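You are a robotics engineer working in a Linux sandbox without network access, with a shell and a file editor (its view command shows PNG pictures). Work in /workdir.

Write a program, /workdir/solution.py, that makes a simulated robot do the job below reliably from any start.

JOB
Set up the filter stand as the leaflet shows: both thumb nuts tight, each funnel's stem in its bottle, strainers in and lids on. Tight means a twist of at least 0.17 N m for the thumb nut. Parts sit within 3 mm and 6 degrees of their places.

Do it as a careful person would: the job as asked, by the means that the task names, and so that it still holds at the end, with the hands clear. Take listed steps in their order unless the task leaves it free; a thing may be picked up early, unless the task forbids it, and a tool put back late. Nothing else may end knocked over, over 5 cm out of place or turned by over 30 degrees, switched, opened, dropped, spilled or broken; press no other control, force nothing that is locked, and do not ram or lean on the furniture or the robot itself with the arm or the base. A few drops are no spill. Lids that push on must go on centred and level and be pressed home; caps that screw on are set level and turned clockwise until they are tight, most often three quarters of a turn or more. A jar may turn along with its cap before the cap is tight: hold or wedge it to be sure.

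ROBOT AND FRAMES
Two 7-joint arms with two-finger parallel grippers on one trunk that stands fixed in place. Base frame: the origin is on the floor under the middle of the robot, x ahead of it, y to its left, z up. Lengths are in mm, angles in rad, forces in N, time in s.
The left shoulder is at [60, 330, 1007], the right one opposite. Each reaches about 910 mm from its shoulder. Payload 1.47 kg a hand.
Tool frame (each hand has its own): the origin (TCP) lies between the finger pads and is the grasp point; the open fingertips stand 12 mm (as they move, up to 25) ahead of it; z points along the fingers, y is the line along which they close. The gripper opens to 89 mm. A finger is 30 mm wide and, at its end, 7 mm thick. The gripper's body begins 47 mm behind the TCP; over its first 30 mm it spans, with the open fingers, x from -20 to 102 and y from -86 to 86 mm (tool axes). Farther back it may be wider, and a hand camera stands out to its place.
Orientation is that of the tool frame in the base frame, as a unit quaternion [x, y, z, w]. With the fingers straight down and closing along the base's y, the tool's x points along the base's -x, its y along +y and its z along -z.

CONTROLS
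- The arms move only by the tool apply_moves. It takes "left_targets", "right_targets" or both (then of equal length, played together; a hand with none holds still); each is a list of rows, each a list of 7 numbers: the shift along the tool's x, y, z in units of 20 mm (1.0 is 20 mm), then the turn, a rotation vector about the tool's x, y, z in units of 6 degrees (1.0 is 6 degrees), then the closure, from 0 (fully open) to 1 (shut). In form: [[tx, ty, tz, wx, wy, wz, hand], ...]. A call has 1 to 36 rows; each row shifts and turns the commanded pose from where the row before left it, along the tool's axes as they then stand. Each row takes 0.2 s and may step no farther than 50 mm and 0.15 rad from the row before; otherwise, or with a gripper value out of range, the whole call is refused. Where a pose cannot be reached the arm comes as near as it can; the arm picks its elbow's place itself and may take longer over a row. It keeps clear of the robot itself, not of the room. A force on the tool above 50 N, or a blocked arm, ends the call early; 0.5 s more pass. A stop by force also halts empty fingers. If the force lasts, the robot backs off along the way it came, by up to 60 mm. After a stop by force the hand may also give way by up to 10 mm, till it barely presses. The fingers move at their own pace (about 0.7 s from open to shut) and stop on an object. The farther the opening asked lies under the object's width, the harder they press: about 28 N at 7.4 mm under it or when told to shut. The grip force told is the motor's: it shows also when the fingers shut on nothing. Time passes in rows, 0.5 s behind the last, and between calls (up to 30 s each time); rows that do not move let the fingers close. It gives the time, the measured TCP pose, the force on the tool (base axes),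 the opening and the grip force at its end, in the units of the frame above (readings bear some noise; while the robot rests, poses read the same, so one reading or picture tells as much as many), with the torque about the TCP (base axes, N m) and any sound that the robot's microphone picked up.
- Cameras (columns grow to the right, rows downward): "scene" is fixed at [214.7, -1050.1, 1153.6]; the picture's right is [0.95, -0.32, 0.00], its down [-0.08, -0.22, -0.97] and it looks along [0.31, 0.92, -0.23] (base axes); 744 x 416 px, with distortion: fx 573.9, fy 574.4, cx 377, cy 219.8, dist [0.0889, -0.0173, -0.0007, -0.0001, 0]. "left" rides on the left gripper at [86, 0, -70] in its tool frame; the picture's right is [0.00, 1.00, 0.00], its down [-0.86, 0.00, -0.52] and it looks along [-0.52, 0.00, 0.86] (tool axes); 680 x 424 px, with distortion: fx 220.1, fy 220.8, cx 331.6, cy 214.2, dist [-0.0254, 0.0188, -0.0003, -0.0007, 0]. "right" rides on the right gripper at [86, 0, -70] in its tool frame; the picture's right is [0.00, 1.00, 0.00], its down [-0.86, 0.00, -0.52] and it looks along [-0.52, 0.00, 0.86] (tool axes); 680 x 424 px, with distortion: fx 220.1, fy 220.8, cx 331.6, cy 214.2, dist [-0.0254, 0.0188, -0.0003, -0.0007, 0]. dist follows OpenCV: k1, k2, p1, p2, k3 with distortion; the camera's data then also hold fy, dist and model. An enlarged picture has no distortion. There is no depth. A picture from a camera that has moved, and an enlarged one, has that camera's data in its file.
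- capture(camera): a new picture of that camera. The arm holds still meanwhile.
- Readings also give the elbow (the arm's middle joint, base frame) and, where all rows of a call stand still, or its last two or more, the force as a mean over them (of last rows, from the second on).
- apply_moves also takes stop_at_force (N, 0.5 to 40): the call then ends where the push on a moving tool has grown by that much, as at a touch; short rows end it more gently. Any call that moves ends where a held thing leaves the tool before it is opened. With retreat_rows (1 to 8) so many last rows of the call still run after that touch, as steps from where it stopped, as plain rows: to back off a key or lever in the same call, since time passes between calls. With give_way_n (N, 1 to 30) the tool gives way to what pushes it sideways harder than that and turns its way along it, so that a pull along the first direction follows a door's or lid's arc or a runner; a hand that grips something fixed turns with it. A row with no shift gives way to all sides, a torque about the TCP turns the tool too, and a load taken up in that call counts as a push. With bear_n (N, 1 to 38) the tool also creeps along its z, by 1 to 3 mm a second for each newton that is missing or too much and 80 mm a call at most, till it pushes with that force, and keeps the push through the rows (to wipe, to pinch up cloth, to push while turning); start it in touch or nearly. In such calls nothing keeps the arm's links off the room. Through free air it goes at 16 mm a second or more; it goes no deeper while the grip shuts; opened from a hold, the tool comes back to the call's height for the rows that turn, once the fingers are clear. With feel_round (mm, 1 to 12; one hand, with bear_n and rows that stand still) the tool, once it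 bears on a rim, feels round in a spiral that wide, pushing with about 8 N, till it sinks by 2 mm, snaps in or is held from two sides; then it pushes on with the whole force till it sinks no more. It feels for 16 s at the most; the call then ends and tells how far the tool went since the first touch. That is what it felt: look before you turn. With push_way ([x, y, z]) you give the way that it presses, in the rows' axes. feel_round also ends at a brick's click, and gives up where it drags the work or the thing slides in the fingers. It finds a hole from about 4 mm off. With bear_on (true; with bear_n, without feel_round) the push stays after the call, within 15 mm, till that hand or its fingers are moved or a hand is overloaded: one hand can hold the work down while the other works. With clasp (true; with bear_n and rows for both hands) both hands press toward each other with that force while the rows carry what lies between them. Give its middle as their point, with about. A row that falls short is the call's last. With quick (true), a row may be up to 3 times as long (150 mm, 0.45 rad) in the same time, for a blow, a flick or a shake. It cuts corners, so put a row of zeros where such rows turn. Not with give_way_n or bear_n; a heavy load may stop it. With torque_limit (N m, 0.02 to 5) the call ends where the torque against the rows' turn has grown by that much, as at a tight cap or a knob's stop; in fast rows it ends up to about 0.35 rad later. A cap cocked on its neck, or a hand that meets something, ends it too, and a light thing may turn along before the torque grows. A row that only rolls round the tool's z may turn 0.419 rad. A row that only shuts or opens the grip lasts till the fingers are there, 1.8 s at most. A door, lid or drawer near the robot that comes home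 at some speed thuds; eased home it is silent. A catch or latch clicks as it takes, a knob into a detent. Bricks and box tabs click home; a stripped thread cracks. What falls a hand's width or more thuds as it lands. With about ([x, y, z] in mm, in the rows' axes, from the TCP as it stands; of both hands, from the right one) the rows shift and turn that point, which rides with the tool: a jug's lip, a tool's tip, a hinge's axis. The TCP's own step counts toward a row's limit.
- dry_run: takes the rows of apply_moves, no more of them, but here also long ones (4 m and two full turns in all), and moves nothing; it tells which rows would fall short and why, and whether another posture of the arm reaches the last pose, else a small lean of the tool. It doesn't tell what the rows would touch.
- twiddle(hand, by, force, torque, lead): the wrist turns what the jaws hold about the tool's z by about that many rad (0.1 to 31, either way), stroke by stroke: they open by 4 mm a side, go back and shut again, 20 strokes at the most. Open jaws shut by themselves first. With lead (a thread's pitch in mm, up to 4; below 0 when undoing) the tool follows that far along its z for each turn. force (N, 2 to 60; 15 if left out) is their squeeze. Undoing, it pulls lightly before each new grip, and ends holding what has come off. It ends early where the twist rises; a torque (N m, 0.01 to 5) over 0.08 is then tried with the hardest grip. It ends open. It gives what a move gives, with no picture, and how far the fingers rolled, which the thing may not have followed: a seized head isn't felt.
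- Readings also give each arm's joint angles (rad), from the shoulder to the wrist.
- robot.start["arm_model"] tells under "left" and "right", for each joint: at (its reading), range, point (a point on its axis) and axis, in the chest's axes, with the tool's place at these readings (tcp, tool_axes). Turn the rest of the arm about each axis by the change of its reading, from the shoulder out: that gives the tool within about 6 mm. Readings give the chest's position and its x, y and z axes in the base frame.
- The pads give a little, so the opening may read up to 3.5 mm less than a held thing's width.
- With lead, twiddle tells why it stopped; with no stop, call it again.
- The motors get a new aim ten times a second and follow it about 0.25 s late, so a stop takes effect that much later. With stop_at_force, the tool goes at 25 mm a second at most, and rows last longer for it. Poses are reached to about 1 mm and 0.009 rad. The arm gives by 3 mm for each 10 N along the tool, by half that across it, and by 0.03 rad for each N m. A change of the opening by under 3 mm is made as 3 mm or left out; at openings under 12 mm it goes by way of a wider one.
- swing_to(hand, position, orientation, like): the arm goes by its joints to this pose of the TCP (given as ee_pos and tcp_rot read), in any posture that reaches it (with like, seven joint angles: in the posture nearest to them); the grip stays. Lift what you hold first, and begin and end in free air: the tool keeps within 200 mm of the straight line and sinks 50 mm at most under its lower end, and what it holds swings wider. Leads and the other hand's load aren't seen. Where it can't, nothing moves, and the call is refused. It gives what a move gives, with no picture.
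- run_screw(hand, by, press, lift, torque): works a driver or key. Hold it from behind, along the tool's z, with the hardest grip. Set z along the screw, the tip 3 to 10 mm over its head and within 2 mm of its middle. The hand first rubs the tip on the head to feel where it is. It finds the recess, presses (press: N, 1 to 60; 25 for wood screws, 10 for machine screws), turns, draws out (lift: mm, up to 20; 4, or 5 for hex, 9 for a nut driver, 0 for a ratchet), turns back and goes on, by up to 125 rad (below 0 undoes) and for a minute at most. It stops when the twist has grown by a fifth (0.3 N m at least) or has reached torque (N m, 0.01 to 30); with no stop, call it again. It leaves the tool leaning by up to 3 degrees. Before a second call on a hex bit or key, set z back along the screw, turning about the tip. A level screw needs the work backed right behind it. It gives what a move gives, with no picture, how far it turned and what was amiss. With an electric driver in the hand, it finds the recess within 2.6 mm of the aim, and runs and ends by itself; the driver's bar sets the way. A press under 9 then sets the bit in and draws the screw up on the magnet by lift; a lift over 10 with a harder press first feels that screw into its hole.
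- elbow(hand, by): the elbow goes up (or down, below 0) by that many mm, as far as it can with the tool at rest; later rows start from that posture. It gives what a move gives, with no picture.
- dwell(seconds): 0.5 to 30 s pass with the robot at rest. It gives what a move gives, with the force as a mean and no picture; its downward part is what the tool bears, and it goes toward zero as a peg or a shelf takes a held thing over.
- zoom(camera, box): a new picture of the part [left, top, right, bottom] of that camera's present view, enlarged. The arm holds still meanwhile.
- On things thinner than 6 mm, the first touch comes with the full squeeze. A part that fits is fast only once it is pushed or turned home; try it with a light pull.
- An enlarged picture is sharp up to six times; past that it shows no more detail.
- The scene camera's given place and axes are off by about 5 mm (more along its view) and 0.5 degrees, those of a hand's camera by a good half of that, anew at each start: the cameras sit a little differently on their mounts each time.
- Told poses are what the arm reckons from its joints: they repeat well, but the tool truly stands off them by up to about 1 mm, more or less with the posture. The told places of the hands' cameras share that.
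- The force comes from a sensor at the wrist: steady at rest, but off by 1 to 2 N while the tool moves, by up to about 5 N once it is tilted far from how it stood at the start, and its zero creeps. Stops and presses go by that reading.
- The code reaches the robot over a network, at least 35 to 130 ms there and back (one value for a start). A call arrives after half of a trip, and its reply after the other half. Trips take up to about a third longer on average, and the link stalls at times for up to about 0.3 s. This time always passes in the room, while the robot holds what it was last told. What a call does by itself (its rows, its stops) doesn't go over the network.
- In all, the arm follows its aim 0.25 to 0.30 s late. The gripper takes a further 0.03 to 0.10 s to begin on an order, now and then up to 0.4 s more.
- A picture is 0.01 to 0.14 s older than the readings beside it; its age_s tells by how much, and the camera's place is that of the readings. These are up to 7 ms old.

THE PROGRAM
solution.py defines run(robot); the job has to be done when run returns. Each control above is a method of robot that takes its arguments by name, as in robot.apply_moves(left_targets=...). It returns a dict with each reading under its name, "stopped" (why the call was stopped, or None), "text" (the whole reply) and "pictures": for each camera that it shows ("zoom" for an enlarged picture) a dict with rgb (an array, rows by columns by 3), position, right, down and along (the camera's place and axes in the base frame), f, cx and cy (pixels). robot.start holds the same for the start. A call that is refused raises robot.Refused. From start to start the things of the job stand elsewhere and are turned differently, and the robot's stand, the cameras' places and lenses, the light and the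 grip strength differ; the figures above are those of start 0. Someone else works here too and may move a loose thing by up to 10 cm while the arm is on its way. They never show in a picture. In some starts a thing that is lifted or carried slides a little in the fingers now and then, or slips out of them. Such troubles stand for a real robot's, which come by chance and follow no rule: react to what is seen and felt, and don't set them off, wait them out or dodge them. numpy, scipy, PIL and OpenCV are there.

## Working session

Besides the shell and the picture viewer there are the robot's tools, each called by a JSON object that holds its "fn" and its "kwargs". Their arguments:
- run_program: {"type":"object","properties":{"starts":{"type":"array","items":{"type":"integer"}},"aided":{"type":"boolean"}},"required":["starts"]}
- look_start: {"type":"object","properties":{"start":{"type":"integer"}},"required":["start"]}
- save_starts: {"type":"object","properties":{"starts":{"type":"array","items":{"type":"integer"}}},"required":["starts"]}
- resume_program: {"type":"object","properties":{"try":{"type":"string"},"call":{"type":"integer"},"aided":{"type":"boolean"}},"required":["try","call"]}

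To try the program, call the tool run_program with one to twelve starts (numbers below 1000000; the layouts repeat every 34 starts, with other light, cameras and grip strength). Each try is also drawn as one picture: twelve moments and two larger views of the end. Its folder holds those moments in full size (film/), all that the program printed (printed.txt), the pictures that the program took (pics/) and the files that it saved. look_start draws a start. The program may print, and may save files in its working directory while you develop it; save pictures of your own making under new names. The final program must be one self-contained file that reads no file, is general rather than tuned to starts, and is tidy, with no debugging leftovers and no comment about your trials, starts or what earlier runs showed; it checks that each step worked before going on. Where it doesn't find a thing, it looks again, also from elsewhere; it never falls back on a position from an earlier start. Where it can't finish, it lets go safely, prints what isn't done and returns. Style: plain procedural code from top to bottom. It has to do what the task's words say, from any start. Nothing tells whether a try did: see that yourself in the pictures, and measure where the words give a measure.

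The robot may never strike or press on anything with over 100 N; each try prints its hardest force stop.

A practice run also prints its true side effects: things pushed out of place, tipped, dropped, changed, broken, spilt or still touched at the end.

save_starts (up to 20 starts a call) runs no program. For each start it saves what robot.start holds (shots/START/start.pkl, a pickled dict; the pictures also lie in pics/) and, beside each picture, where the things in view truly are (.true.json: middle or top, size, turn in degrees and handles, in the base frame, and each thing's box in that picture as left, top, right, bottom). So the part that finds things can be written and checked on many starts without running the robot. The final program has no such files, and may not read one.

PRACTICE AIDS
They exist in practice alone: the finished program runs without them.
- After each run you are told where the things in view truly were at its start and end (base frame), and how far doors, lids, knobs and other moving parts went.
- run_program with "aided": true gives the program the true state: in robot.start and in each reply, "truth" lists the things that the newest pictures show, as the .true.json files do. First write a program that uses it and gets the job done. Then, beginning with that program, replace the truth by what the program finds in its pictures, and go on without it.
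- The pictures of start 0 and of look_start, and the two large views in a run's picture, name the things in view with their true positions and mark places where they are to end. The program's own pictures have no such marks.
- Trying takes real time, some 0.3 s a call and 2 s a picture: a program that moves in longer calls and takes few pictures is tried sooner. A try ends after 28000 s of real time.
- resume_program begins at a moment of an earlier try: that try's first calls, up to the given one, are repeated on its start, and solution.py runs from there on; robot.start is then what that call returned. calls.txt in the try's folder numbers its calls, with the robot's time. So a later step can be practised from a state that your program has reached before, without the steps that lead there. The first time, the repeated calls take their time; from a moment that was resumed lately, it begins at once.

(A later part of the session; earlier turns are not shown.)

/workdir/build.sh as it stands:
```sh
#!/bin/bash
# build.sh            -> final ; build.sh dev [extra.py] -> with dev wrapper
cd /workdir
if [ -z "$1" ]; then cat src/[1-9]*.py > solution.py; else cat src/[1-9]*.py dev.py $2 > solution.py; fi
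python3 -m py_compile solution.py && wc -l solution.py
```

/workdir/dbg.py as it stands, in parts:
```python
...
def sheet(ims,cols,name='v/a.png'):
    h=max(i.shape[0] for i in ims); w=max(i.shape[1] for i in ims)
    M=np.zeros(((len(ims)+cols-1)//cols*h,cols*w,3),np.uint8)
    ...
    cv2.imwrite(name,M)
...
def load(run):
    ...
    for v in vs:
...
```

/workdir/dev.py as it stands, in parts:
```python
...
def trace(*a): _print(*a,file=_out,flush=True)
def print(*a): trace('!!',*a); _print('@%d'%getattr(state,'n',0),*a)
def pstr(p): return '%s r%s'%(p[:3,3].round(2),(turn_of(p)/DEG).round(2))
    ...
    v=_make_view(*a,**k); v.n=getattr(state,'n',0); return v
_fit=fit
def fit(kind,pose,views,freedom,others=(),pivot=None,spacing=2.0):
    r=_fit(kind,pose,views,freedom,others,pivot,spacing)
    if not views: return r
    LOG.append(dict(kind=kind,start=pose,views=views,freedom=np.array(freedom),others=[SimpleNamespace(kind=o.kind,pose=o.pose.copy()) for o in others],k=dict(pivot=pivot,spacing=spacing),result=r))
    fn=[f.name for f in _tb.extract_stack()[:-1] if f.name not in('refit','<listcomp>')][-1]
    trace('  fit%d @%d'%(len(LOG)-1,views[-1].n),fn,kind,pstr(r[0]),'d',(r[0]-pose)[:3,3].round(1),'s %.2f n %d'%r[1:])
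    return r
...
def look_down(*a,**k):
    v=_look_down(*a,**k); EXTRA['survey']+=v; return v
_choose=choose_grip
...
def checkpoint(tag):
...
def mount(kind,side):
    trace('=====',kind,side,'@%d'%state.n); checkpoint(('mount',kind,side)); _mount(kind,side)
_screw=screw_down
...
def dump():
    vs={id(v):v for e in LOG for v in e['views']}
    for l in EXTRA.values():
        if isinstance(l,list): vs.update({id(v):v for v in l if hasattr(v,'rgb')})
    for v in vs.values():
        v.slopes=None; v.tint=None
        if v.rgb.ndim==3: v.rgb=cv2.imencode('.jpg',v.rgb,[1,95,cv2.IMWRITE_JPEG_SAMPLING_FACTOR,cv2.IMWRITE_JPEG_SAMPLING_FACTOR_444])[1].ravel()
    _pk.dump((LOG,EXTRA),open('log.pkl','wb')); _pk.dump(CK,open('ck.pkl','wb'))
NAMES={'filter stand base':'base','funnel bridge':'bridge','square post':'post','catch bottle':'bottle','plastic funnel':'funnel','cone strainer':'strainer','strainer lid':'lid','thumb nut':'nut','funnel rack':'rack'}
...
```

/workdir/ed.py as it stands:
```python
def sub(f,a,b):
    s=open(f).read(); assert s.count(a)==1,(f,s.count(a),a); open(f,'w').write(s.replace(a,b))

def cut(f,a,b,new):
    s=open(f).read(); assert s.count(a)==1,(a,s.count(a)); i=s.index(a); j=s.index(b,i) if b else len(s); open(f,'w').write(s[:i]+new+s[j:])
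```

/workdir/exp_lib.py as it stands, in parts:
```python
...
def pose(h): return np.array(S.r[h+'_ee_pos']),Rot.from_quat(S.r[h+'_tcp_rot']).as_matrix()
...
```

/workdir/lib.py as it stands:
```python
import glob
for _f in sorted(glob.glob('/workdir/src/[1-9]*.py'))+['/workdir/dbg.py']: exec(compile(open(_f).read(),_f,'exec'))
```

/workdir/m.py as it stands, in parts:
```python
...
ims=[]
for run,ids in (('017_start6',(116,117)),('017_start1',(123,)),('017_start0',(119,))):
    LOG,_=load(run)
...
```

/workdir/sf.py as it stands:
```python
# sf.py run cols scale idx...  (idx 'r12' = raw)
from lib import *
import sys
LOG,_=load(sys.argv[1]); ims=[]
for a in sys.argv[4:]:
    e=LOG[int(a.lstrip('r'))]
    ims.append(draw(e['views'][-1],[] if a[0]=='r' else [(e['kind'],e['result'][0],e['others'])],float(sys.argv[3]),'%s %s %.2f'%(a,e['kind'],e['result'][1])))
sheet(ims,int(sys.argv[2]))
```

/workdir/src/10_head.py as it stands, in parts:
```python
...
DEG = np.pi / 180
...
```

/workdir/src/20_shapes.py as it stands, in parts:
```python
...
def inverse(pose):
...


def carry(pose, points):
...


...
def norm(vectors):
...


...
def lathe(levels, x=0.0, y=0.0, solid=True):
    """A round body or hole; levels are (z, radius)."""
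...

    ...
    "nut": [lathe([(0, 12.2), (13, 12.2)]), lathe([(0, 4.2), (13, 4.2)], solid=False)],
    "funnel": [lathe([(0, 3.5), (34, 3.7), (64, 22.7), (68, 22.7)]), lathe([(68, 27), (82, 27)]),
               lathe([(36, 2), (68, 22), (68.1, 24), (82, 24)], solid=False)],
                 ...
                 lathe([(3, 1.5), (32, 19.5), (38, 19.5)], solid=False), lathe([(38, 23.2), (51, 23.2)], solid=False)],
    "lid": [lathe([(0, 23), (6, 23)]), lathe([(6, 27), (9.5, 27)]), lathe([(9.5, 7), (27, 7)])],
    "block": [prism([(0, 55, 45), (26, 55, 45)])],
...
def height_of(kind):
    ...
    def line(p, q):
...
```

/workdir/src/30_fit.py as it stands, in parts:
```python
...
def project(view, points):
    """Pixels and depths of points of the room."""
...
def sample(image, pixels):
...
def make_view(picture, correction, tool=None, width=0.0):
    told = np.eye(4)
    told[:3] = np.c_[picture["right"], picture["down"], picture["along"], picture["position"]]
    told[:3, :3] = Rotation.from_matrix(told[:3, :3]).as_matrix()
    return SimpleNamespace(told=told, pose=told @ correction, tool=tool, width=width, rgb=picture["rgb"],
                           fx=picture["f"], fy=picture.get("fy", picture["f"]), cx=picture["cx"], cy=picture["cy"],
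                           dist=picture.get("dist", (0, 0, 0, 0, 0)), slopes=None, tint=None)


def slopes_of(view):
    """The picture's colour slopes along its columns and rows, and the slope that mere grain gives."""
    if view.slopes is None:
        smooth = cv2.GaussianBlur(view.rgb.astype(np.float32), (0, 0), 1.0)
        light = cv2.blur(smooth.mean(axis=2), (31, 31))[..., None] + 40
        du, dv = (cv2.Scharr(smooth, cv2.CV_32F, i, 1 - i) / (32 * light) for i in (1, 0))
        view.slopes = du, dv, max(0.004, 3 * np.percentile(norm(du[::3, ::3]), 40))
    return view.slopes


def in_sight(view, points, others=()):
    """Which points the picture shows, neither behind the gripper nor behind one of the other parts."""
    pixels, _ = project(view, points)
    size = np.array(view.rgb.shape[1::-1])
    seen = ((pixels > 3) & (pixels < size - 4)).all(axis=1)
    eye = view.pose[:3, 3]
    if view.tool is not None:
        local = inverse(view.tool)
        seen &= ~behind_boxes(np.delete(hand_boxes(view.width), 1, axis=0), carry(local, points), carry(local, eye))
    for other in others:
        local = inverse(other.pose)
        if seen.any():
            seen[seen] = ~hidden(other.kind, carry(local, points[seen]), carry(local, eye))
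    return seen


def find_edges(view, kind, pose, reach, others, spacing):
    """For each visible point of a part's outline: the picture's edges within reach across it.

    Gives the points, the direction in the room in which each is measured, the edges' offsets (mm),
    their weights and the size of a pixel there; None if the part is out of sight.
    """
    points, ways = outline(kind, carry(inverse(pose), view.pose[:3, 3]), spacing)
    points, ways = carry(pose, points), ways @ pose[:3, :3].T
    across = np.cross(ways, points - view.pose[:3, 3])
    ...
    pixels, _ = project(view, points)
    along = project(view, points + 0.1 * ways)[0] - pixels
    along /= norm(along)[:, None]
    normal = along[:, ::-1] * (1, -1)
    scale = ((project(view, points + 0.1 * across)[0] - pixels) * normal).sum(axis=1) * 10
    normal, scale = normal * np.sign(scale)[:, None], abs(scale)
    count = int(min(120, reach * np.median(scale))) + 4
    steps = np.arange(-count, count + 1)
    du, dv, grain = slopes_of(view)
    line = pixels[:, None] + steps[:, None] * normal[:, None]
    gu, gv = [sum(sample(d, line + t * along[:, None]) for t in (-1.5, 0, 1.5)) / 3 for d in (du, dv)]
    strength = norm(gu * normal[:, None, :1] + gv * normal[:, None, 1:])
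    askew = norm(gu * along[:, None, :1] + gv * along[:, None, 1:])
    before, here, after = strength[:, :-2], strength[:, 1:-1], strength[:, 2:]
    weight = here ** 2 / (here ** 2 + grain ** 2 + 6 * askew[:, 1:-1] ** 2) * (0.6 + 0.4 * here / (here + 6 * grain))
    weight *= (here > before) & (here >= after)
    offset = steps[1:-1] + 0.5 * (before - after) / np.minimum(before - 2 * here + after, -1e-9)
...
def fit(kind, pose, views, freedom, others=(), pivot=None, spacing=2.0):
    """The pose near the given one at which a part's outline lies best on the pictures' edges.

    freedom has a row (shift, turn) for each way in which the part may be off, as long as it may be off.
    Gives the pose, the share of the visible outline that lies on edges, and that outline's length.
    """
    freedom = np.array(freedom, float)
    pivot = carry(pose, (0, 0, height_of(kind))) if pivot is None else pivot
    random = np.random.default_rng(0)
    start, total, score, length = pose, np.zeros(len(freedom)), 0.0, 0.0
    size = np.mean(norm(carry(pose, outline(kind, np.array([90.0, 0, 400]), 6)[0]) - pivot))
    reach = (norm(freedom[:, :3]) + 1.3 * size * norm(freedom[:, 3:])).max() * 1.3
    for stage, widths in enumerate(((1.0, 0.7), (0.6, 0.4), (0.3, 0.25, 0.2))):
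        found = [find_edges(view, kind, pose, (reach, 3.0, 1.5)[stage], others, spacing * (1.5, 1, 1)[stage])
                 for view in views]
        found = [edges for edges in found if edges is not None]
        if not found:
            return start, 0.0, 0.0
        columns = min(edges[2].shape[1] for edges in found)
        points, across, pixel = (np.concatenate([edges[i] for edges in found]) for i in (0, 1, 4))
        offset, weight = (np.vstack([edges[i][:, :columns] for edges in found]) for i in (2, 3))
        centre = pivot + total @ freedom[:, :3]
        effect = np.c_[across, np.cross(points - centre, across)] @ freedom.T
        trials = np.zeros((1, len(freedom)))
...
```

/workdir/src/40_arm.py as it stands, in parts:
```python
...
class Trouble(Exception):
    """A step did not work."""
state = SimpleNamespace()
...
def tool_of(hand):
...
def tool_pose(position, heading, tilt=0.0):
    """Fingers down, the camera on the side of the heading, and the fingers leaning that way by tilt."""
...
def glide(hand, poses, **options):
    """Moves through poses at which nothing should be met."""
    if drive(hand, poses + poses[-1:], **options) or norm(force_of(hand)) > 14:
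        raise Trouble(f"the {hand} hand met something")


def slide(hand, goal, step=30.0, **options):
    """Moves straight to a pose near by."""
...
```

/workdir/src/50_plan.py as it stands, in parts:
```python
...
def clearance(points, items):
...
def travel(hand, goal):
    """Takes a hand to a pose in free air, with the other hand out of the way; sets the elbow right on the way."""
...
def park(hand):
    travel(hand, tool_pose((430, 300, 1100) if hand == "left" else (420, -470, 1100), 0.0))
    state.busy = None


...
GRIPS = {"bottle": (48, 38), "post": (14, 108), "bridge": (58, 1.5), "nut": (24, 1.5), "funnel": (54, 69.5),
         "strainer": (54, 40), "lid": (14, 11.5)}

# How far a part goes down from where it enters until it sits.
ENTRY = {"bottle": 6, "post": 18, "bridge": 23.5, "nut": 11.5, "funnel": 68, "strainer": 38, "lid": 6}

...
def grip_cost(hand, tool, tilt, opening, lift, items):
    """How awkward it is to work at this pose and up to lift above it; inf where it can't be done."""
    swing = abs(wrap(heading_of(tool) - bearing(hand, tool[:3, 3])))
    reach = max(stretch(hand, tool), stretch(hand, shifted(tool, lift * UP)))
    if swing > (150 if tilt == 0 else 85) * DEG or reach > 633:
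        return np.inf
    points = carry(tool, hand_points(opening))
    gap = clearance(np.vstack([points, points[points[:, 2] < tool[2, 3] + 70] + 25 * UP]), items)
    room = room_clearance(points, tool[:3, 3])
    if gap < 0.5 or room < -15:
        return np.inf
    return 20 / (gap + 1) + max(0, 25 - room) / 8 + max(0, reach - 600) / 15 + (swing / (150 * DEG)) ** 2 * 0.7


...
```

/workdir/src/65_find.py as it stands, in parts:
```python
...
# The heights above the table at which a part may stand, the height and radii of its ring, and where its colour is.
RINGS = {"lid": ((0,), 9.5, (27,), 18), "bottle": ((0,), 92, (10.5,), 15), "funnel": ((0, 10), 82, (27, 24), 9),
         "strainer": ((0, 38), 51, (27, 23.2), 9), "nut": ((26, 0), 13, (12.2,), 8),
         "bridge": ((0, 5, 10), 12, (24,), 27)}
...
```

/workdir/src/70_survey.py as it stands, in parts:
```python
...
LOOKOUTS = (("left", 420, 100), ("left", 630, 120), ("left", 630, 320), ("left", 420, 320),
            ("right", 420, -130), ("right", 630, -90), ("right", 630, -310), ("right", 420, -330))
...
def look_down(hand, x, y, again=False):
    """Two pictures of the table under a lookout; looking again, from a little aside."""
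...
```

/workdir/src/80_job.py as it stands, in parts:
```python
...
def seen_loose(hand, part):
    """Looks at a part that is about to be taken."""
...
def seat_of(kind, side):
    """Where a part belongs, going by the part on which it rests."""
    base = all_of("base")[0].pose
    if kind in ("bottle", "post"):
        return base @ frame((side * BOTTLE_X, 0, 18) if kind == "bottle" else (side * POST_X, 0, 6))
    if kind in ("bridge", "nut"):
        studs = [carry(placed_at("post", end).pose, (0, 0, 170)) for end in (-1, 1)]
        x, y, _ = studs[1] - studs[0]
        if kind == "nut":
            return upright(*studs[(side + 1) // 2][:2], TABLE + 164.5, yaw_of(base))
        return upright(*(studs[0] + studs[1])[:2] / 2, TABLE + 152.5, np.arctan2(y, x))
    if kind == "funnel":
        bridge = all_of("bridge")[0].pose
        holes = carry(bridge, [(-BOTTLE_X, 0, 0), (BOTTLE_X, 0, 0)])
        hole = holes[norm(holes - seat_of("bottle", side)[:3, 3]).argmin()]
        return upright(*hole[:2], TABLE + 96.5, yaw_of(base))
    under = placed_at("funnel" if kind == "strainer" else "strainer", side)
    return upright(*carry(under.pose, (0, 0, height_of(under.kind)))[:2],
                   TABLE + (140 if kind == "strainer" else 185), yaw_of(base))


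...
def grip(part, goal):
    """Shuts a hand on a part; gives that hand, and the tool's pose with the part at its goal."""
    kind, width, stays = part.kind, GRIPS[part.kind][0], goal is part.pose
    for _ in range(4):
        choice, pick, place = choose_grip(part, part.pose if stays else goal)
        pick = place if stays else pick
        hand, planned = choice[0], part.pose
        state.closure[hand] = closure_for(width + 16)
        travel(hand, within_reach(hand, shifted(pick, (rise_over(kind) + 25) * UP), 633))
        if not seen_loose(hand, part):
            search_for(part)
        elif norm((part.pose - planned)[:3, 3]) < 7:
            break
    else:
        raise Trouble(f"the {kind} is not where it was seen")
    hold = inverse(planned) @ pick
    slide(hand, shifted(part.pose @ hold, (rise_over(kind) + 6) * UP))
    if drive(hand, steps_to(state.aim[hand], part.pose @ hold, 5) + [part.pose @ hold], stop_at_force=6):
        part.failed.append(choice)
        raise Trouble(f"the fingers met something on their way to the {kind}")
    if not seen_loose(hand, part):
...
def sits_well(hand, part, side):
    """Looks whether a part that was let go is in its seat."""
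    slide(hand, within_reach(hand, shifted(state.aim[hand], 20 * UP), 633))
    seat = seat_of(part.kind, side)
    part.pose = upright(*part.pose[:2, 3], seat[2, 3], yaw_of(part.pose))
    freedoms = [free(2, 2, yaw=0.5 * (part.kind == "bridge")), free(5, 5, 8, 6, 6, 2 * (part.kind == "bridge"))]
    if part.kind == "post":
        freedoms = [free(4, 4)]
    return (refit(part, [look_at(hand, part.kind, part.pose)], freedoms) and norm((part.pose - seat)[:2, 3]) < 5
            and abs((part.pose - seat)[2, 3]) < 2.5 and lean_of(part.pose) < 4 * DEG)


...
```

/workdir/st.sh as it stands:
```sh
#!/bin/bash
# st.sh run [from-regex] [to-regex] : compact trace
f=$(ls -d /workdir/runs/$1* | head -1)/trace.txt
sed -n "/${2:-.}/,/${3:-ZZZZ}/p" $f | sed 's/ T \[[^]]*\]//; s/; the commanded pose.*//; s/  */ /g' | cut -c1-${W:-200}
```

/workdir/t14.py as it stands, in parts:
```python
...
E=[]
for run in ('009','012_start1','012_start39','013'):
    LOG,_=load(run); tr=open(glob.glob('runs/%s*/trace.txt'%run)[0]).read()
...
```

```bash
cd /workdir
W=175 ./st.sh 017_start0 "===== strainer 1" "===== lid" | grep -v "travel\|swivel" | head -48; python3 - <<'EOF'
import pickle
s=pickle.load(open('/workdir/shots/0/start.pkl','rb'))
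print(s['arm_model']['left']['range'], s['arm_model']['right']['range'])
EOF
```

```text
===== strainer 1 @450
 grip left tilt 8 along 0 head -15 -54 0.8s
 fit95 @452 seen_loose strainer [696.99 185.3 778. ] r[0. 0. 0.] d [-0.3 0.4 0. ] s 0.48 n 592
 #453 942s grip l 2 [696.3, 185.3, 859.1] F [0.2, 0.6, -0.3] w 69.6 0.1 Ey 217 J [ 0.6 0.7 -0.6 1.5 0.5 0.9 -0.3] 
 #454 944s grip l 5 [696.6, 185.2, 841.9] F [0.2, 0.2, -0.3] w 69.6 0.1 Ey 215 J [ 0.6 0.7 -0.6 1.5 0.5 0.9 -0.3] 
 fit96 @455 seen_loose strainer [697.08 185.19 778. ] r[0. 0. 0.] d [ 0.1 -0.1 0. ] s 0.47 n 576
 #456 946s set_opening l 4 [696.4, 185.3, 841.9] F [0.2, 0.3, -0.2] w 53.6 22.4 Ey 216 J [ 0.6 0.7 -0.5 1.5 0.5 0.9 -0.3] 
 #457 948s mount l 7 [696.0, 185.2, 900.2] F [-0.3, 0.3, -0.5] w 53.6 22.7 Ey 221 J [ 0.7 0.7 -0.6 1.5 0.4 1. -0.3] 
 fit97 @459 look_in_hand strainer [625.94 4.19 943.3 ] r[ 0.17 0.32 -38.56] d [-0.1 1.8 -0.2] s 0.39 n 754
 fit98 @459 look_in_hand strainer [625.89 4.24 943.26] r[ 0.18 0.36 -38.57] d [-0.1 1.8 -0.2] s 0.39 n 754
 inhand [-1.21 -1.05 0.04] [-0.09 -0.31 0. ]
 fit99 @460 look_at_seat funnel [631.92 -5.29 836.5 ] r[ 0. 0. -69.23] d [-0.1 0.3 0. ] s 0.37 n 640
 fit100 @460 look_at_seat funnel [631.92 -5.29 836.5 ] r[ 0. 0. -69.23] d [-0.1 0.3 0. ] s 0.37 n 640
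 #461 954s settle l 2 [631.7, -6.6, 986.2] F [0.4, 0.1, -0.3] w 53.6 22.1 Ey 196 J [ 0.8 0.6 -0.4 1.2 0.3 1.2 -0.6] 
 #462 958s insert l 18 [631.9, -6.7, 943.0] F [-0.6, 1.2, 3.8] w 53.6 23.3 Ey 193 J [ 0.8 0.6 -0.4 1.3 0.3 1.1 -0.6] 
 depth [ 0.53 -0.33 -1.11]
 #463 959s let_go l 2 [631.8, -6.7, 943.1] F [-0.1, 0.6, 0.4] w 53.6 22.2 Ey 193 J [ 0.8 0.6 -0.4 1.3 0.3 1.1 -0.6] 
 #464 961s set_opening l 3 [631.8, -6.7, 943.1] F [-0.1, 0.3, 0.0] w 62.8 0.1 Ey 193 J [ 0.8 0.6 -0.4 1.3 0.3 1.1 -0.6] 
 #465 962s let_go l 3 [631.9, -5.9, 959.8] F [0.1, 0.3, -0.1] w 62.8 0.1 Ey 191 J [ 0.8 0.6 -0.4 1.3 0.4 1.2 -0.6] 
 #466 963s sits_well l 2 [632.0, -6.4, 979.7] F [0.3, 0.3, -0.3] w 62.8 0.0 Ey 194 J [ 0.8 0.6 -0.4 1.2 0.3 1.2 -0.6] 
 fit101 @467 sits_well strainer [632.69 -6.45 880. ] r[ 0. 0. -39.07] d [ 0.2 -0.8 0. ] s 0.34 n 772
 fit102 @467 sits_well strainer [631.48 -4.31 877.58] r[ 1.11 0.84 -39.07] d [-1. 1.3 -2.4] s 0.42 n 776
===== strainer -1 @467
 grip left tilt 16 along 0 head -15 -54 0.6s
 fit103 @471 seen_loose strainer [590.35 303.02 740. ] r[0. 0. 0.] d [-0.1 0. 0. ] s 0.42 n 794
 #472 972s grip l 2 [588.8, 303.3, 823.0] F [0.3, 0.4, -0.2] w 69.6 0.0 Ey 318 J [ 0.1 0.3 -0.1 2.2 0.2 0.4 -0.4] 
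 #473 974s grip l 5 [589.0, 303.3, 805.1] F [0.2, 0.5, 0.2] w 69.6 0.1 Ey 317 J [ 0.1 0.3 -0.1 2.3 0.2 0.3 -0.4] 
 fit104 @474 seen_loose strainer [590.14 302.86 740. ] r[0. 0. 0.] d [-0.2 -0.2 0. ] s 0.44 n 782
 #475 976s set_opening l 4 [589.0, 303.3, 805.6] F [0.3, 0.6, 0.2] w 52.4 21.9 Ey 317 J [ 0.1 0.3 -0.1 2.3 0.2 0.3 -0.4] 
 #476 978s mount l 3 [588.9, 303.0, 823.4] F [0.2, 0.2, -0.5] w 52.4 21.9 Ey 318 J [ 0.1 0.3 -0.1 2.2 0.2 0.4 -0.4] 
 fit105 @481 look_in_hand strainer [609.55 -55.62 942.95] r[ 1.39 0.55 -38.74] d [-0.3 2.8 -1. ] s 0.35 n 762
 fit106 @481 look_in_hand strainer [609.64 -55.56 942.92] r[ 1.51 0.43 -39.02] d [-0.2 2.8 -1. ] s 0.35 n 766
 inhand [-1.36 -0.66 0.67] [ 0.84 -1.33 -0. ]
 fit107 @482 look_at_seat funnel [622.22 -74.83 836.5 ] r[ -0. -0. -69.05] d [ 1.1 -0.9 0. ] s 0.34 n 704
 fit108 @482 look_at_seat funnel [622.22 -74.83 836.5 ] r[ -0. -0. -69.05] d [ 1.1 -0.9 0. ] s 0.34 n 704
 #483 990s insert l 2 [621.6, -74.4, 1005.8] F [0.1, 0.4, -0.5] w 52.4 22.3 Ey 187 J [ 0.9 0.6 -0.4 1.2 0.4 1.1 -0.5] 
 #484 991s settle l 2 [621.9, -74.2, 989.1] F [0.0, 0.5, -0.3] w 52.4 22.3 Ey 186 J [ 0.9 0.6 -0.4 1.3 0.4 1.1 -0.5] 
 #485 996s insert l 18 [622.5, -74.6, 949.8] F [-0.5, 0.4, 0.2] w 52.4 21.8 Ey 181 J [ 0.9 0.6 -0.4 1.4 0.4 0.9 -0.6] ["stopped in row 18 (left hand): the force on the tool ch
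 #486 998s insert l 6 [622.7, -74.5, 989.9] F [0.3, 0.5, -0.4] w 52.4 22.5 Ey 188 J [ 0.9 0.6 -0.4 1.3 0.4 1. -0.5] 
 fit109 @488 look_in_hand strainer [612.75 -61.19 944.79] r[ -3.66 -4.19 -38.76] d [ 2.2 -3.7 0.7] s 0.39 n 742
 fit110 @488 look_in_hand strainer [612.93 -61.95 945.25] r[ -4.31 -4.47 -38.69] d [ 2.4 -4.5 1.1] s 0.39 n 744
 inhand [-0.58 0.06 -0.92] [-0.42 5.33 0.01]
 fit111 @489 look_at_seat funnel [622.47 -75.97 836.5 ] r[ -0. -0. -69.05] d [ 0.3 -1.1 0. ] s 0.29 n 632
 fit112 @489 look_at_seat funnel [622.75 -74.98 836.5 ] r[ -0. -0. -69.05] d [ 0.5 -0.1 0. ] s 0.33 n 636
 #490 1036s insert l 2 [623.3, -77.9, 1003.8] F [-0.2, 0.3, -0.3] w 52.4 21.7 Ey 177 J [ 0.8 0.7 -0.4 1. 0.4 1.3 -0.5] 
 #491 1037s settle l 2 [623.1, -77.0, 987.2] F [-0.1, 0.5, -0.2] w 52.4 22.1 Ey 176 J [ 0.8 0.7 -0.4 1.1 0.4 1.2 -0.5] 
 #492 1038s settle l 2 [622.8, -77.9, 988.7] F [0.0, 0.5, -0.3] w 52.4 21.7 Ey 176 J [ 0.8 0.7 -0.4 1.1 0.4 1.2 -0.5] 
 #493 1042s insert l 18 [623.7, -77.8, 951.6] F [-0.3, 0.8, 1.0] w 52.4 21.6 Ey 174 J [ 0.8 0.7 -0.4 1.2 0.4 1.1 -0.5] ["stopped in row 17 (left hand): the force on the tool c
[[-3.05433, 3.05433], [-2.02458, 2.05949], [-3.05433, 3.05433], [-0.05236, 3.15905], [-3.05433, 3.05433], [-1.65806, 3.10669], [-3.05433, 3.05433]] [[-3.05433, 3.05433], [-2.02458, 2.05949], [-3.05433, 3.05433], [-0.05236, 3.15905], [-3.05433, 3.05433], [-1.65806, 3.10669], [-3.05433, 3.05433]]
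```

```bash
cd /workdir && python3 sf.py 017_start0 2 1.0 107 r107 105 r105 102 r102
```

```text
(no output)
```

View /workdir/v/a.png

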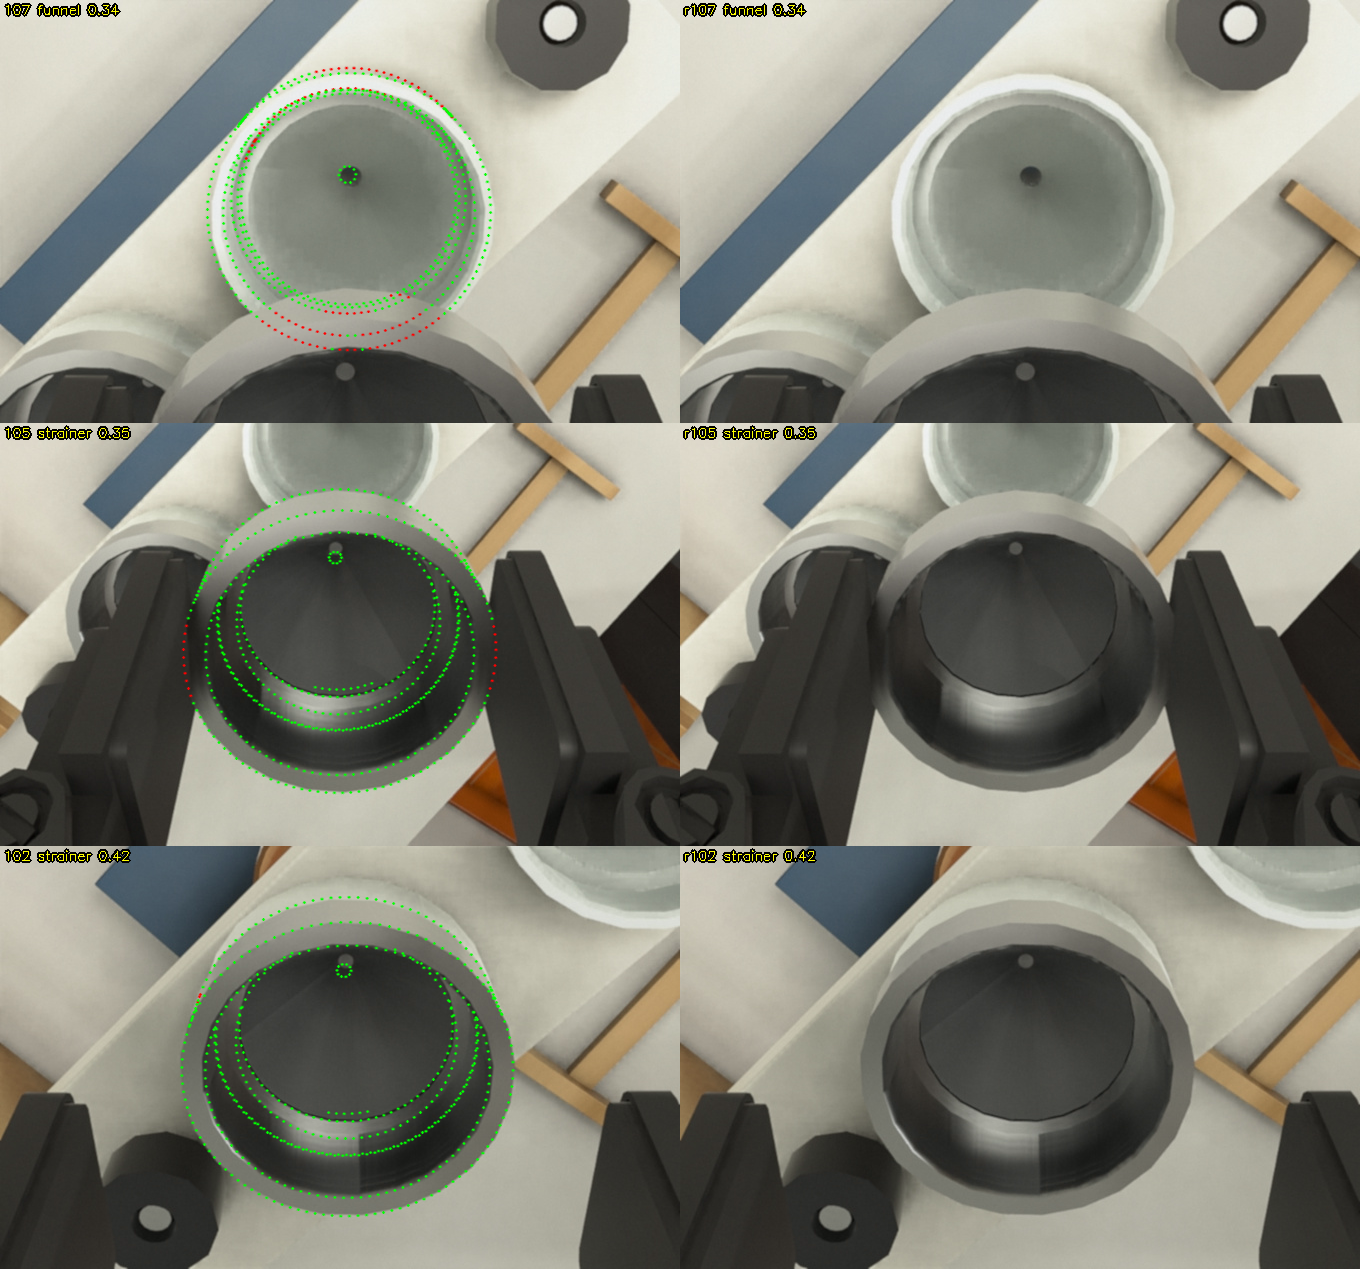

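```bash
cd /workdir && cat > t15.py <<'EOF'
from lib import *
import sys
R=np.arange(0.5,29,0.25)
out=[]
E={}
for run in ['017_start0','017_start1','017_start2','017_start6','012_start39']:
    LOG,_=load(run); seen=set()
    for e in LOG:
        if len(e['views'])==1 and e['result'][1]>0.3 and e['views'][0].fx>500 and id(e['views'][0]) not in seen:
            seen.add(id(e['views'][0])); E.setdefault(e['kind'],[]).append(e)
    del LOG
for kind in sys.argv[1:]:
    H=height_of(kind); Z=np.arange(H+4,max(-4,H-56),-0.5)
    A=np.zeros((2,len(Z),len(R))); N=np.zeros_like(A)
    for e in E[kind]:
        v=e['views'][0]; pose=e['result'][0]; du,dv,grain=slopes_of(v); v.slopes=None
        eye=carry(inverse(pose),v.pose[:3,3]); a0=np.arctan2(eye[1],eye[0])
        for a in np.arange(48)*np.pi/24:
            P=np.stack(np.broadcast_arrays(R[None]*np.cos(a0+a),R[None]*np.sin(a0+a),Z[:,None]),-1)
            W=carry(pose,P); px,_=project(v,W); t=project(v,W+0.1*(pose[:3,:3]@[-np.sin(a0+a),np.cos(a0+a),0]))[0]-px; t/=norm(t)[...,None]+1e-9
            gu,gv=sample(du,px),sample(dv,px)
            s=norm(gu*t[...,1:]-gv*t[...,:1]); k=norm(gu*t[...,:1]+gv*t[...,1:])
            w=s**2/(s**2+(1.5*grain)**2+6*k**2)
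            h=int(np.cos(a)<0); A[h]+=w; N[h]+=1
    A/=N; print(kind,len(E[kind]))
    for h in (0,1):
        im=cv2.applyColorMap(np.clip(A[h]/0.7*255,0,255).astype(np.uint8),cv2.COLORMAP_INFERNO)
        im=cv2.resize(im,None,fx=3,fy=6,interpolation=cv2.INTER_CUBIC)
        for z in range(int(Z[-1])//5*5+5,int(Z[0]),5): y=int((Z[0]-z)/0.5*6+3); cv2.line(im,(0,y),(6,y),(255,255,255)); cv2.putText(im,str(z),(8,y+4),0,0.4,(255,255,255),1)
        for r in range(5,29,5): x=int((r-R[0])/0.25*3+1); cv2.line(im,(x,0),(x,8),(255,255,255)); cv2.putText(im,str(r),(x-8,20),0,0.4,(255,255,255),1)
        out.append(im)
        pk=(A[h]==ndimage.maximum_filter(A[h],(9,5)))&(A[h]>0.25)
        print(' half',h,[(float(Z[i]),float(R[j]),round(float(A[h][i,j]),2)) for i,j in zip(*np.nonzero(pk))])
sheet(out,4)
EOF
python3 t15.py funnel strainer
```

```text
funnel 53
 half 0 [(82.0, 25.25, 0.81), (82.0, 27.0, 0.76), (80.0, 24.25, 0.77), (70.5, 21.25, 0.57), (68.0, 27.0, 0.63), (35.0, 2.75, 0.61)]
 half 1 [(82.5, 26.75, 0.73), (81.0, 24.5, 0.77), (70.0, 21.25, 0.55), (70.0, 24.5, 0.58), (33.0, 2.5, 0.5)]
strainer 52
 half 0 [(51.0, 23.5, 0.88), (51.0, 27.0, 0.82), (45.5, 21.0, 0.5), (40.0, 27.0, 0.59), (39.5, 21.75, 0.46), (35.0, 19.25, 0.6), (27.0, 26.5, 0.31), (18.0, 23.25, 0.26), (1.0, 1.75, 0.58)]
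 half 1 [(52.0, 13.0, 0.32), (51.0, 10.75, 0.27), (51.0, 26.75, 0.72), (50.0, 23.25, 0.74), (48.5, 20.75, 0.27), (47.0, 12.75, 0.28), (43.0, 28.5, 0.39), (42.0, 20.0, 0.37), (35.0, 25.5, 0.41), (33.5, 22.0, 0.57), (33.0, 19.5, 0.79), (26.0, 23.25, 0.41), (20.0, 28.0, 0.28), (1.0, 1.5, 0.59)]
```

View /workdir/v/a.png

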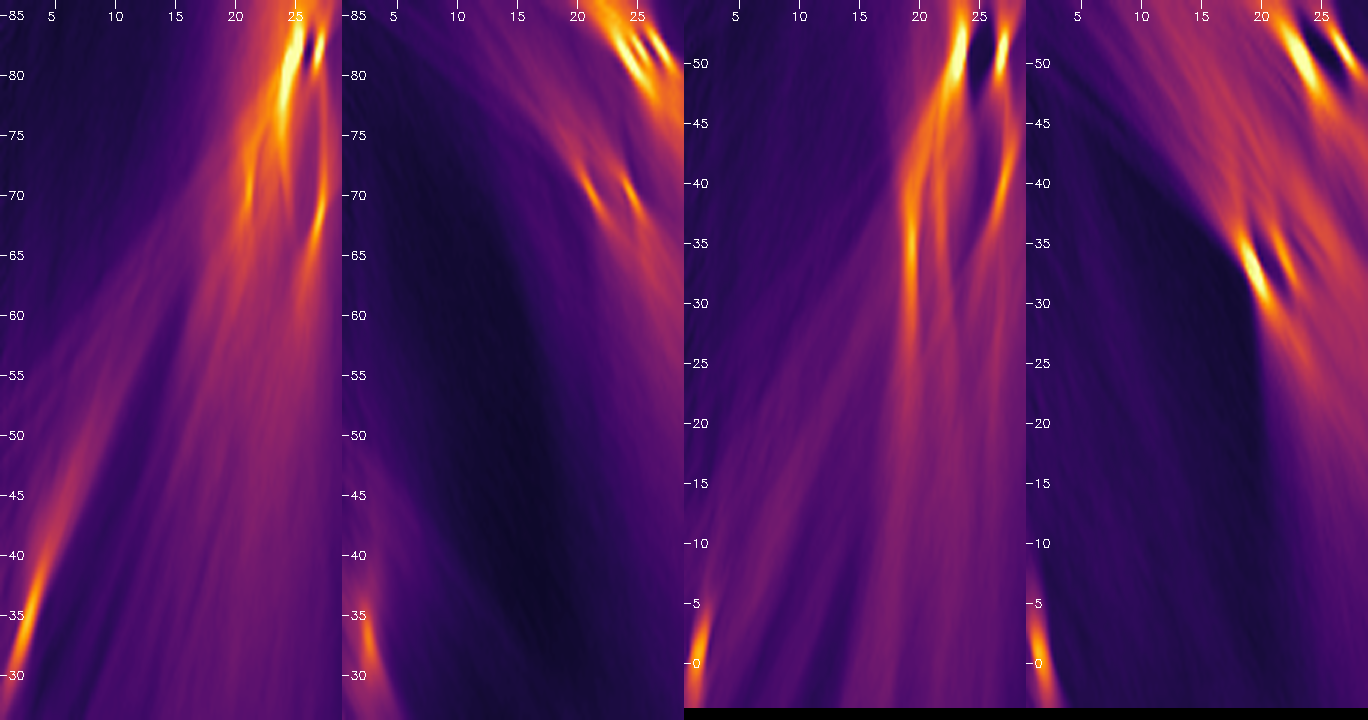

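```bash
cd /workdir && python3 t15.py lid bottle nut && cat > /tmp/e.py <<'EOF'
from ed import *
cut('src/20_shapes.py','    "funnel": [lathe','    "lid": [','''    "funnel": [lathe([(0, 3.5), (34, 3.7), (64, 22.7), (68.3, 22.7)]), lathe([(68.3, 27), (82, 27)]),
               lathe([(34, 2.6), (69.5, 21.3), (69.6, 24.4), (81, 24.4), (82, 25.3)], solid=False)],
    "strainer": [lathe([(0, 2), (32, 20.5)]), lathe([(32, 24), (40.3, 24)]), lathe([(40.3, 27), (51, 27)]),
                 lathe([(1, 1.6), (33.2, 19.4), (33.4, 22), (51, 23.3)], solid=False)],
''')
EOF
python3 /tmp/e.py
```

```text
lid 60
 half 0 [(27.5, 5.5, 0.47), (26.5, 7.0, 0.63), (20.5, 3.0, 0.33), (11.0, 6.25, 0.69), (9.5, 27.0, 0.8)]
 half 1 [(27.5, 6.0, 0.61), (26.5, 7.0, 0.71), (12.5, 7.0, 0.25), (9.5, 26.75, 0.6)]
bottle 20
 half 0 [(96.0, 4.0, 0.27), (93.0, 1.0, 0.31), (91.5, 9.0, 0.78), (91.5, 11.0, 0.72), (88.0, 9.0, 0.69), (80.0, 1.5, 0.36), (78.0, 11.25, 0.76), (74.0, 9.25, 0.53), (68.5, 6.0, 0.4), (64.5, 3.75, 0.38), (64.5, 22.5, 0.92), (63.5, 23.75, 0.87), (51.5, 24.25, 0.4), (50.5, 18.5, 0.43), (47.0, 22.0, 0.31), (46.5, 24.25, 0.4), (41.5, 14.5, 0.33), (41.0, 24.5, 0.4), (37.0, 12.5, 0.3), (37.0, 24.25, 0.42)]
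 half 1 [(92.5, 2.0, 0.28), (92.0, 9.25, 0.8), (92.0, 11.0, 0.93), (88.5, 1.75, 0.37), (87.5, 2.5, 0.38), (79.5, 11.5, 0.4), (78.5, 8.75, 0.64), (77.0, 0.5, 0.27), (76.0, 14.0, 0.35), (74.0, 0.5, 0.28), (73.5, 15.75, 0.35), (71.5, 2.25, 0.3), (70.5, 3.0, 0.31), (69.0, 19.0, 0.31), (68.0, 4.75, 0.29), (67.0, 16.75, 0.28), (65.5, 6.75, 0.28), (64.5, 18.75, 0.27), (63.0, 19.5, 0.27), (62.5, 20.5, 0.27), (61.5, 24.75, 0.69), (60.0, 22.0, 0.27), (55.5, 1.5, 0.27), (51.5, 28.25, 0.33)]
nut 40
 half 0 [(13.0, 4.25, 0.85), (13.0, 12.25, 0.74), (0.0, 12.25, 0.78)]
 half 1 [(13.0, 4.25, 0.88), (13.0, 12.25, 0.87), (11.0, 3.25, 0.38), (7.0, 2.5, 0.39), (6.0, 3.5, 0.31)]
```

View /workdir/v/a.png

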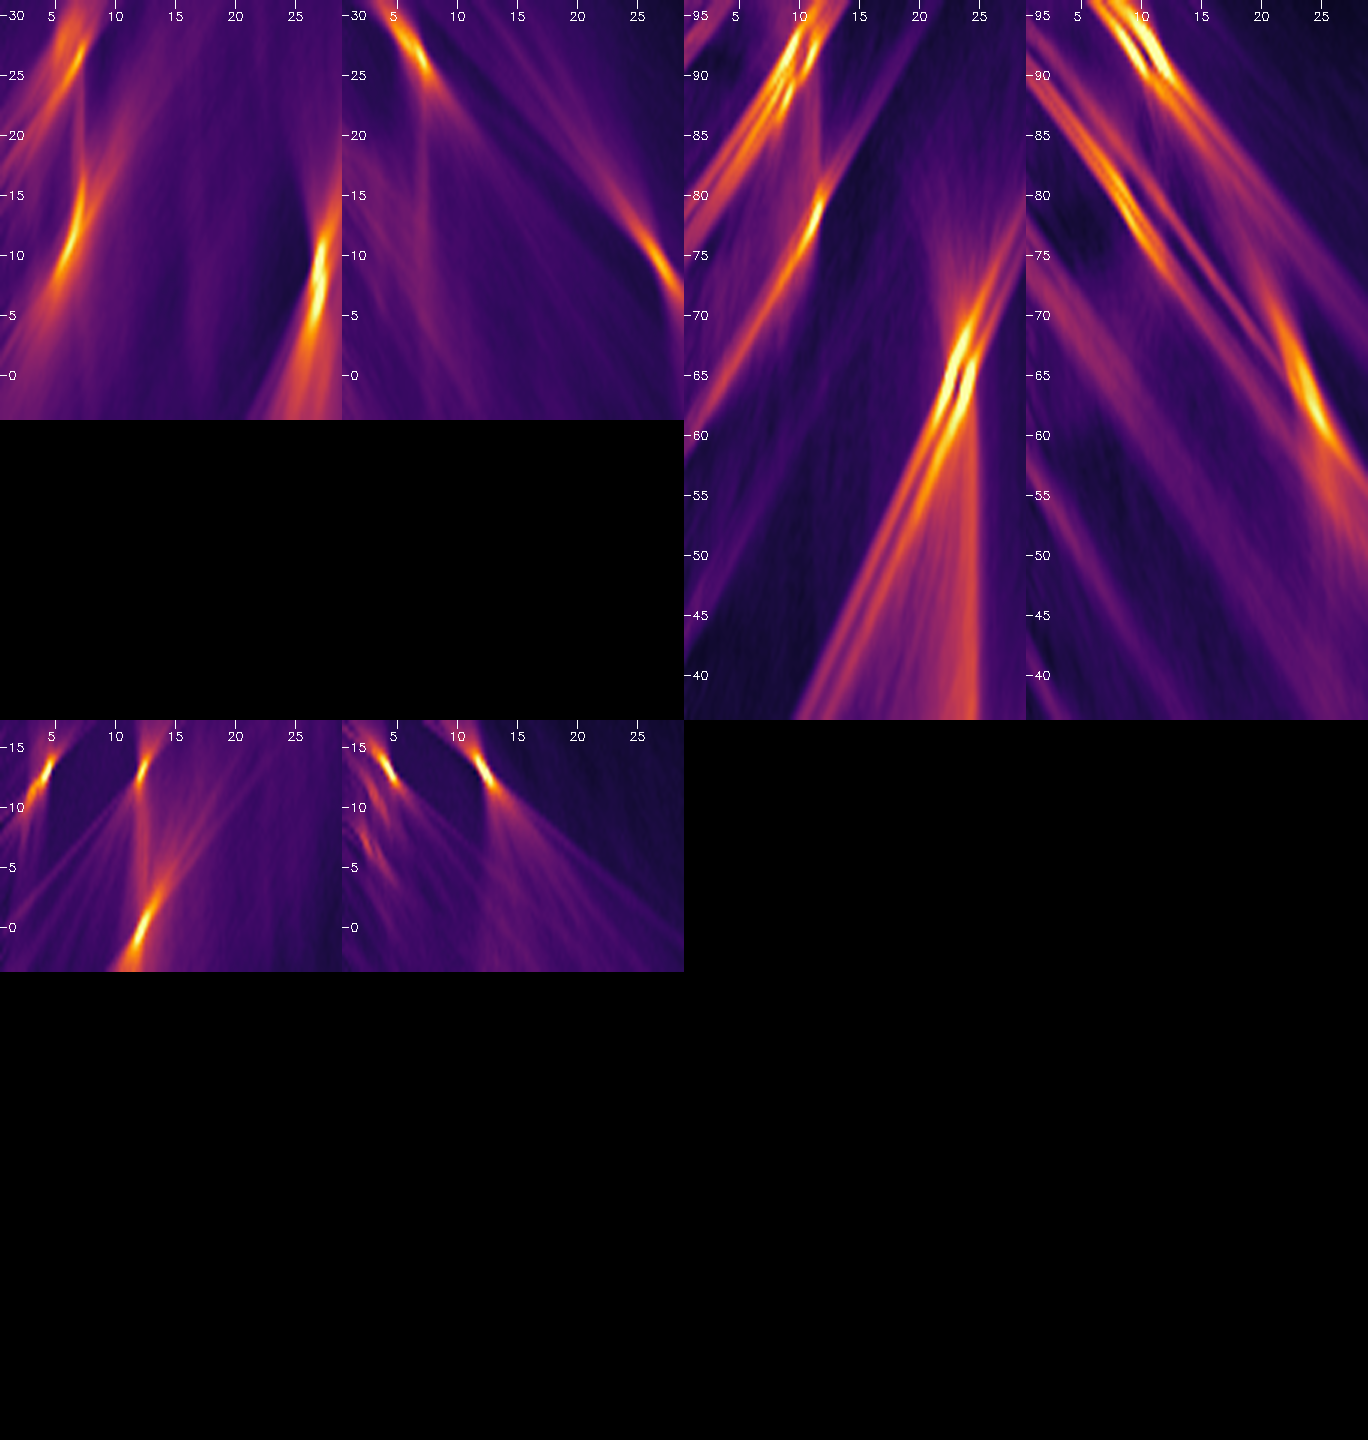

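```bash
cd /workdir && cat > /tmp/e.py <<'EOF'
from ed import *
sub('src/20_shapes.py','lathe([(0, 23), (6, 23)]), lathe([(6, 27), (9.5, 27)]), lathe([(9.5, 7), (27, 7)])]','lathe([(0, 22), (6, 22)]), lathe([(6, 27), (9.5, 27), (12, 7), (26.6, 7)])]')
sub('src/50_plan.py','"strainer": (54, 40), "lid": (14, 11.5)}','"strainer": (54, 41.8), "lid": (14, 13.5)}')
sub('src/50_plan.py','"funnel": 68, "strainer": 38,','"funnel": 68, "strainer": 40,')
sub('src/80_job.py','(140 if kind == "strainer" else 185)','(138.3 if kind == "strainer" else 183.2)')
sub('src/65_find.py','"funnel": ((0, 10), 82, (27, 24), 9)','"funnel": ((0, 10), 82, (27, 24.6), 9)')
sub('src/65_find.py','((0, 38), 51, (27, 23.2), 9)','((0, 38), 51, (27, 23.3), 9)')
sub('src/80_job.py','and abs((part.pose - seat)[2, 3]) < 2.5 and','and -6 < (part.pose - seat)[2, 3] < 3 and')
sub('src/80_job.py','''    if not seen_loose(hand, part):
        raise Trouble(f"the {kind} is not between the fingers")
    if norm(((part.pose @ hold) - tool_of(hand))[:2, 3]) > 0.7:
''','''    if seen_loose(hand, part) and norm(((part.pose @ hold) - tool_of(hand))[:2, 3]) > 0.7:
''')
# slopes are no longer kept with the picture
sub('src/30_fit.py',', slopes=None, tint=None)',', tint=None)')
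cut('src/30_fit.py','    if view.slopes is None:','def in_sight','''    smooth = cv2.GaussianBlur(view.rgb.astype(np.float32), (0, 0), 1.0)
    light = cv2.blur(smooth.mean(axis=2), (31, 31))[..., None] + 40
    du, dv = (cv2.Scharr(smooth, cv2.CV_32F, i, 1 - i) / (32 * light) for i in (1, 0))
    return du, dv, max(0.004, 3 * np.percentile(norm(du[::3, ::3]), 40))


''')
sub('src/30_fit.py','def find_edges(view, kind,','def find_edges(view, slopes, kind,')
sub('src/30_fit.py','du, dv, grain = slopes_of(view)','du, dv, grain = slopes')
sub('src/30_fit.py','''        found = [find_edges(view, kind, pose, (reach, 3.0, 1.5)[stage], others, spacing * (1.5, 1, 1)[stage])
                 for view in views]
''','''        found = [find_edges(*picture, kind, pose, (reach, 3.0, 1.5)[stage], others, spacing * (1.5, 1, 1)[stage])
                 for picture in pictures]
''')
sub('src/30_fit.py','''    random = np.random.default_rng(0)
''','''    random, pictures = np.random.default_rng(0), [(view, slopes_of(view)) for view in views]
''')
sub('src/50_plan.py','''    travel(hand, tool_pose((430, 300, 1100) if hand == "left" else (420, -470, 1100), 0.0))
''','''    travel(hand, tool_pose((480, 300, 1400), 0, 70 * DEG) if hand == "left" else tool_pose((420, -470, 1100), 0))
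''')
sub('src/50_plan.py','''    return 20 / (gap + 1) + max(0, 25 - room) / 8 + max(0, reach - 600) / 15 + (swing / (150 * DEG)) ** 2 * 0.7
''','''    blind = clearance(carry(tool, np.linspace((86, 0, -70), (20, 0, 10), 8)), items) < 12
    return (20 / (gap + 1) + max(0, 25 - room) / 8 + max(0, reach - 600) / 15 + (swing / (150 * DEG)) ** 2 * 0.7
            + blind)
''')
sub('src/40_arm.py','''        raise Trouble(f"the {hand} hand met something")
''','''        raise Trouble(f"the {hand} hand met something")
    if norm((tool_of(hand) - poses[-1])[:3, 3]) > 15:
        raise Trouble(f"the {hand} hand did not get there")
''')
# dev wrapper: keep only jpegs
sub('dev.py',"LOG.append(dict(kind=kind,start=pose,views=views,","LOG.append(dict(kind=kind,start=pose,views=[small(v) for v in views],")
sub('dev.py',"EXTRA['survey']+=v;","EXTRA['survey']+=[small(x) for x in v];")
cut('dev.py',"    vs={id(v):v for e in LOG","    _pk.dump((LOG","")
sub('dev.py',"_fit=fit\n","""def small(v):
    if not hasattr(v,'copy'):
        v.copy=SimpleNamespace(**{**vars(v),'tint':None,'rgb':cv2.imencode('.jpg',v.rgb,[1,95,cv2.IMWRITE_JPEG_SAMPLING_FACTOR,cv2.IMWRITE_JPEG_SAMPLING_FACTOR_444])[1].ravel()})
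    v.copy.pose=v.pose; return v.copy
_T0=_tm.time()
_fit=fit
""")
sub('dev.py',"trace('=====',kind,side,'@%d'%state.n)","trace('=====',kind,side,'@%d'%state.n,'real %.0f cpu %.0f rss %d'%(_tm.time()-_T0,_tm.process_time(),__import__('resource').getrusage(0).ru_maxrss/1000))")
EOF
python3 /tmp/e.py; cat > t16.py <<'EOF'
from lib import *
import sys
for kind in sys.argv[1:]:
  A=[]
  for run in ['017_start0','017_start1','017_start2','017_start6']:
    LOG,_=load(run)
    for e in LOG:
        if e['kind']==kind and len(e['views'])==1 and e['result'][1]>0.25 and len(e['freedom'])<=3:
            p,s,n=fit(kind,e['start'],e['views'],e['freedom'],e['others'],**e['k'])
            A.append((e['result'][1],s,norm((p-e['result'][0])[:3,3])))
  A=np.array(A); print(kind,len(A),'old',np.percentile(A[:,0],(0,50,100)).round(2),'new',np.percentile(A[:,1],(0,50,100)).round(2),'shift',np.percentile(A[:,2],(50,90,100)).round(2))
EOF
python3 t16.py funnel strainer lid; python3 t13.py 009 011_start39 017_start0 017_start1 017_start2 017_start6
```

```text
funnel 46 old [0.27 0.39 0.46] new [0.44 0.55 0.62] shift [0.14 1.25 1.53]
strainer 40 old [0.34 0.43 0.55] new [0.49 0.61 0.73] shift [0.07 0.16 0.19]
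lid 39 old [0.35 0.5  0.64] new [0.35 0.52 0.67] shift [0.05 0.16 0.39]
009 [] 4s
011_start39 [] 5s
017_start0 [] 5s
017_start1 [] 5s
017_start2 [] 4s
017_start6 [] 4s
```

```bash
cd /workdir && cat > xq.py <<'EOF'

# quick scan: no screwing, stop at the first failed search
def screw_down(hand,nut): state.held[hand]=None
_sw=sits_well
def sits_well(hand,part,side): return part.kind=='nut' or _sw(hand,part,side)
_sf=search_for
def search_for(part):
    trace('== search @%d'%state.n); checkpoint(('search',part.kind))
    try:
        k=part.kind
        if k=='post':
            for l in LOOKOUTS: look_down(*l)
        _sf(part); print('found',part.kind,pstr(part.pose))
    except Trouble as t:
        print('search failed',part.kind,pstr(part.pose)); raise SystemExit
EOF
./build.sh dev xq.py
```

```text
1435 solution.py
```

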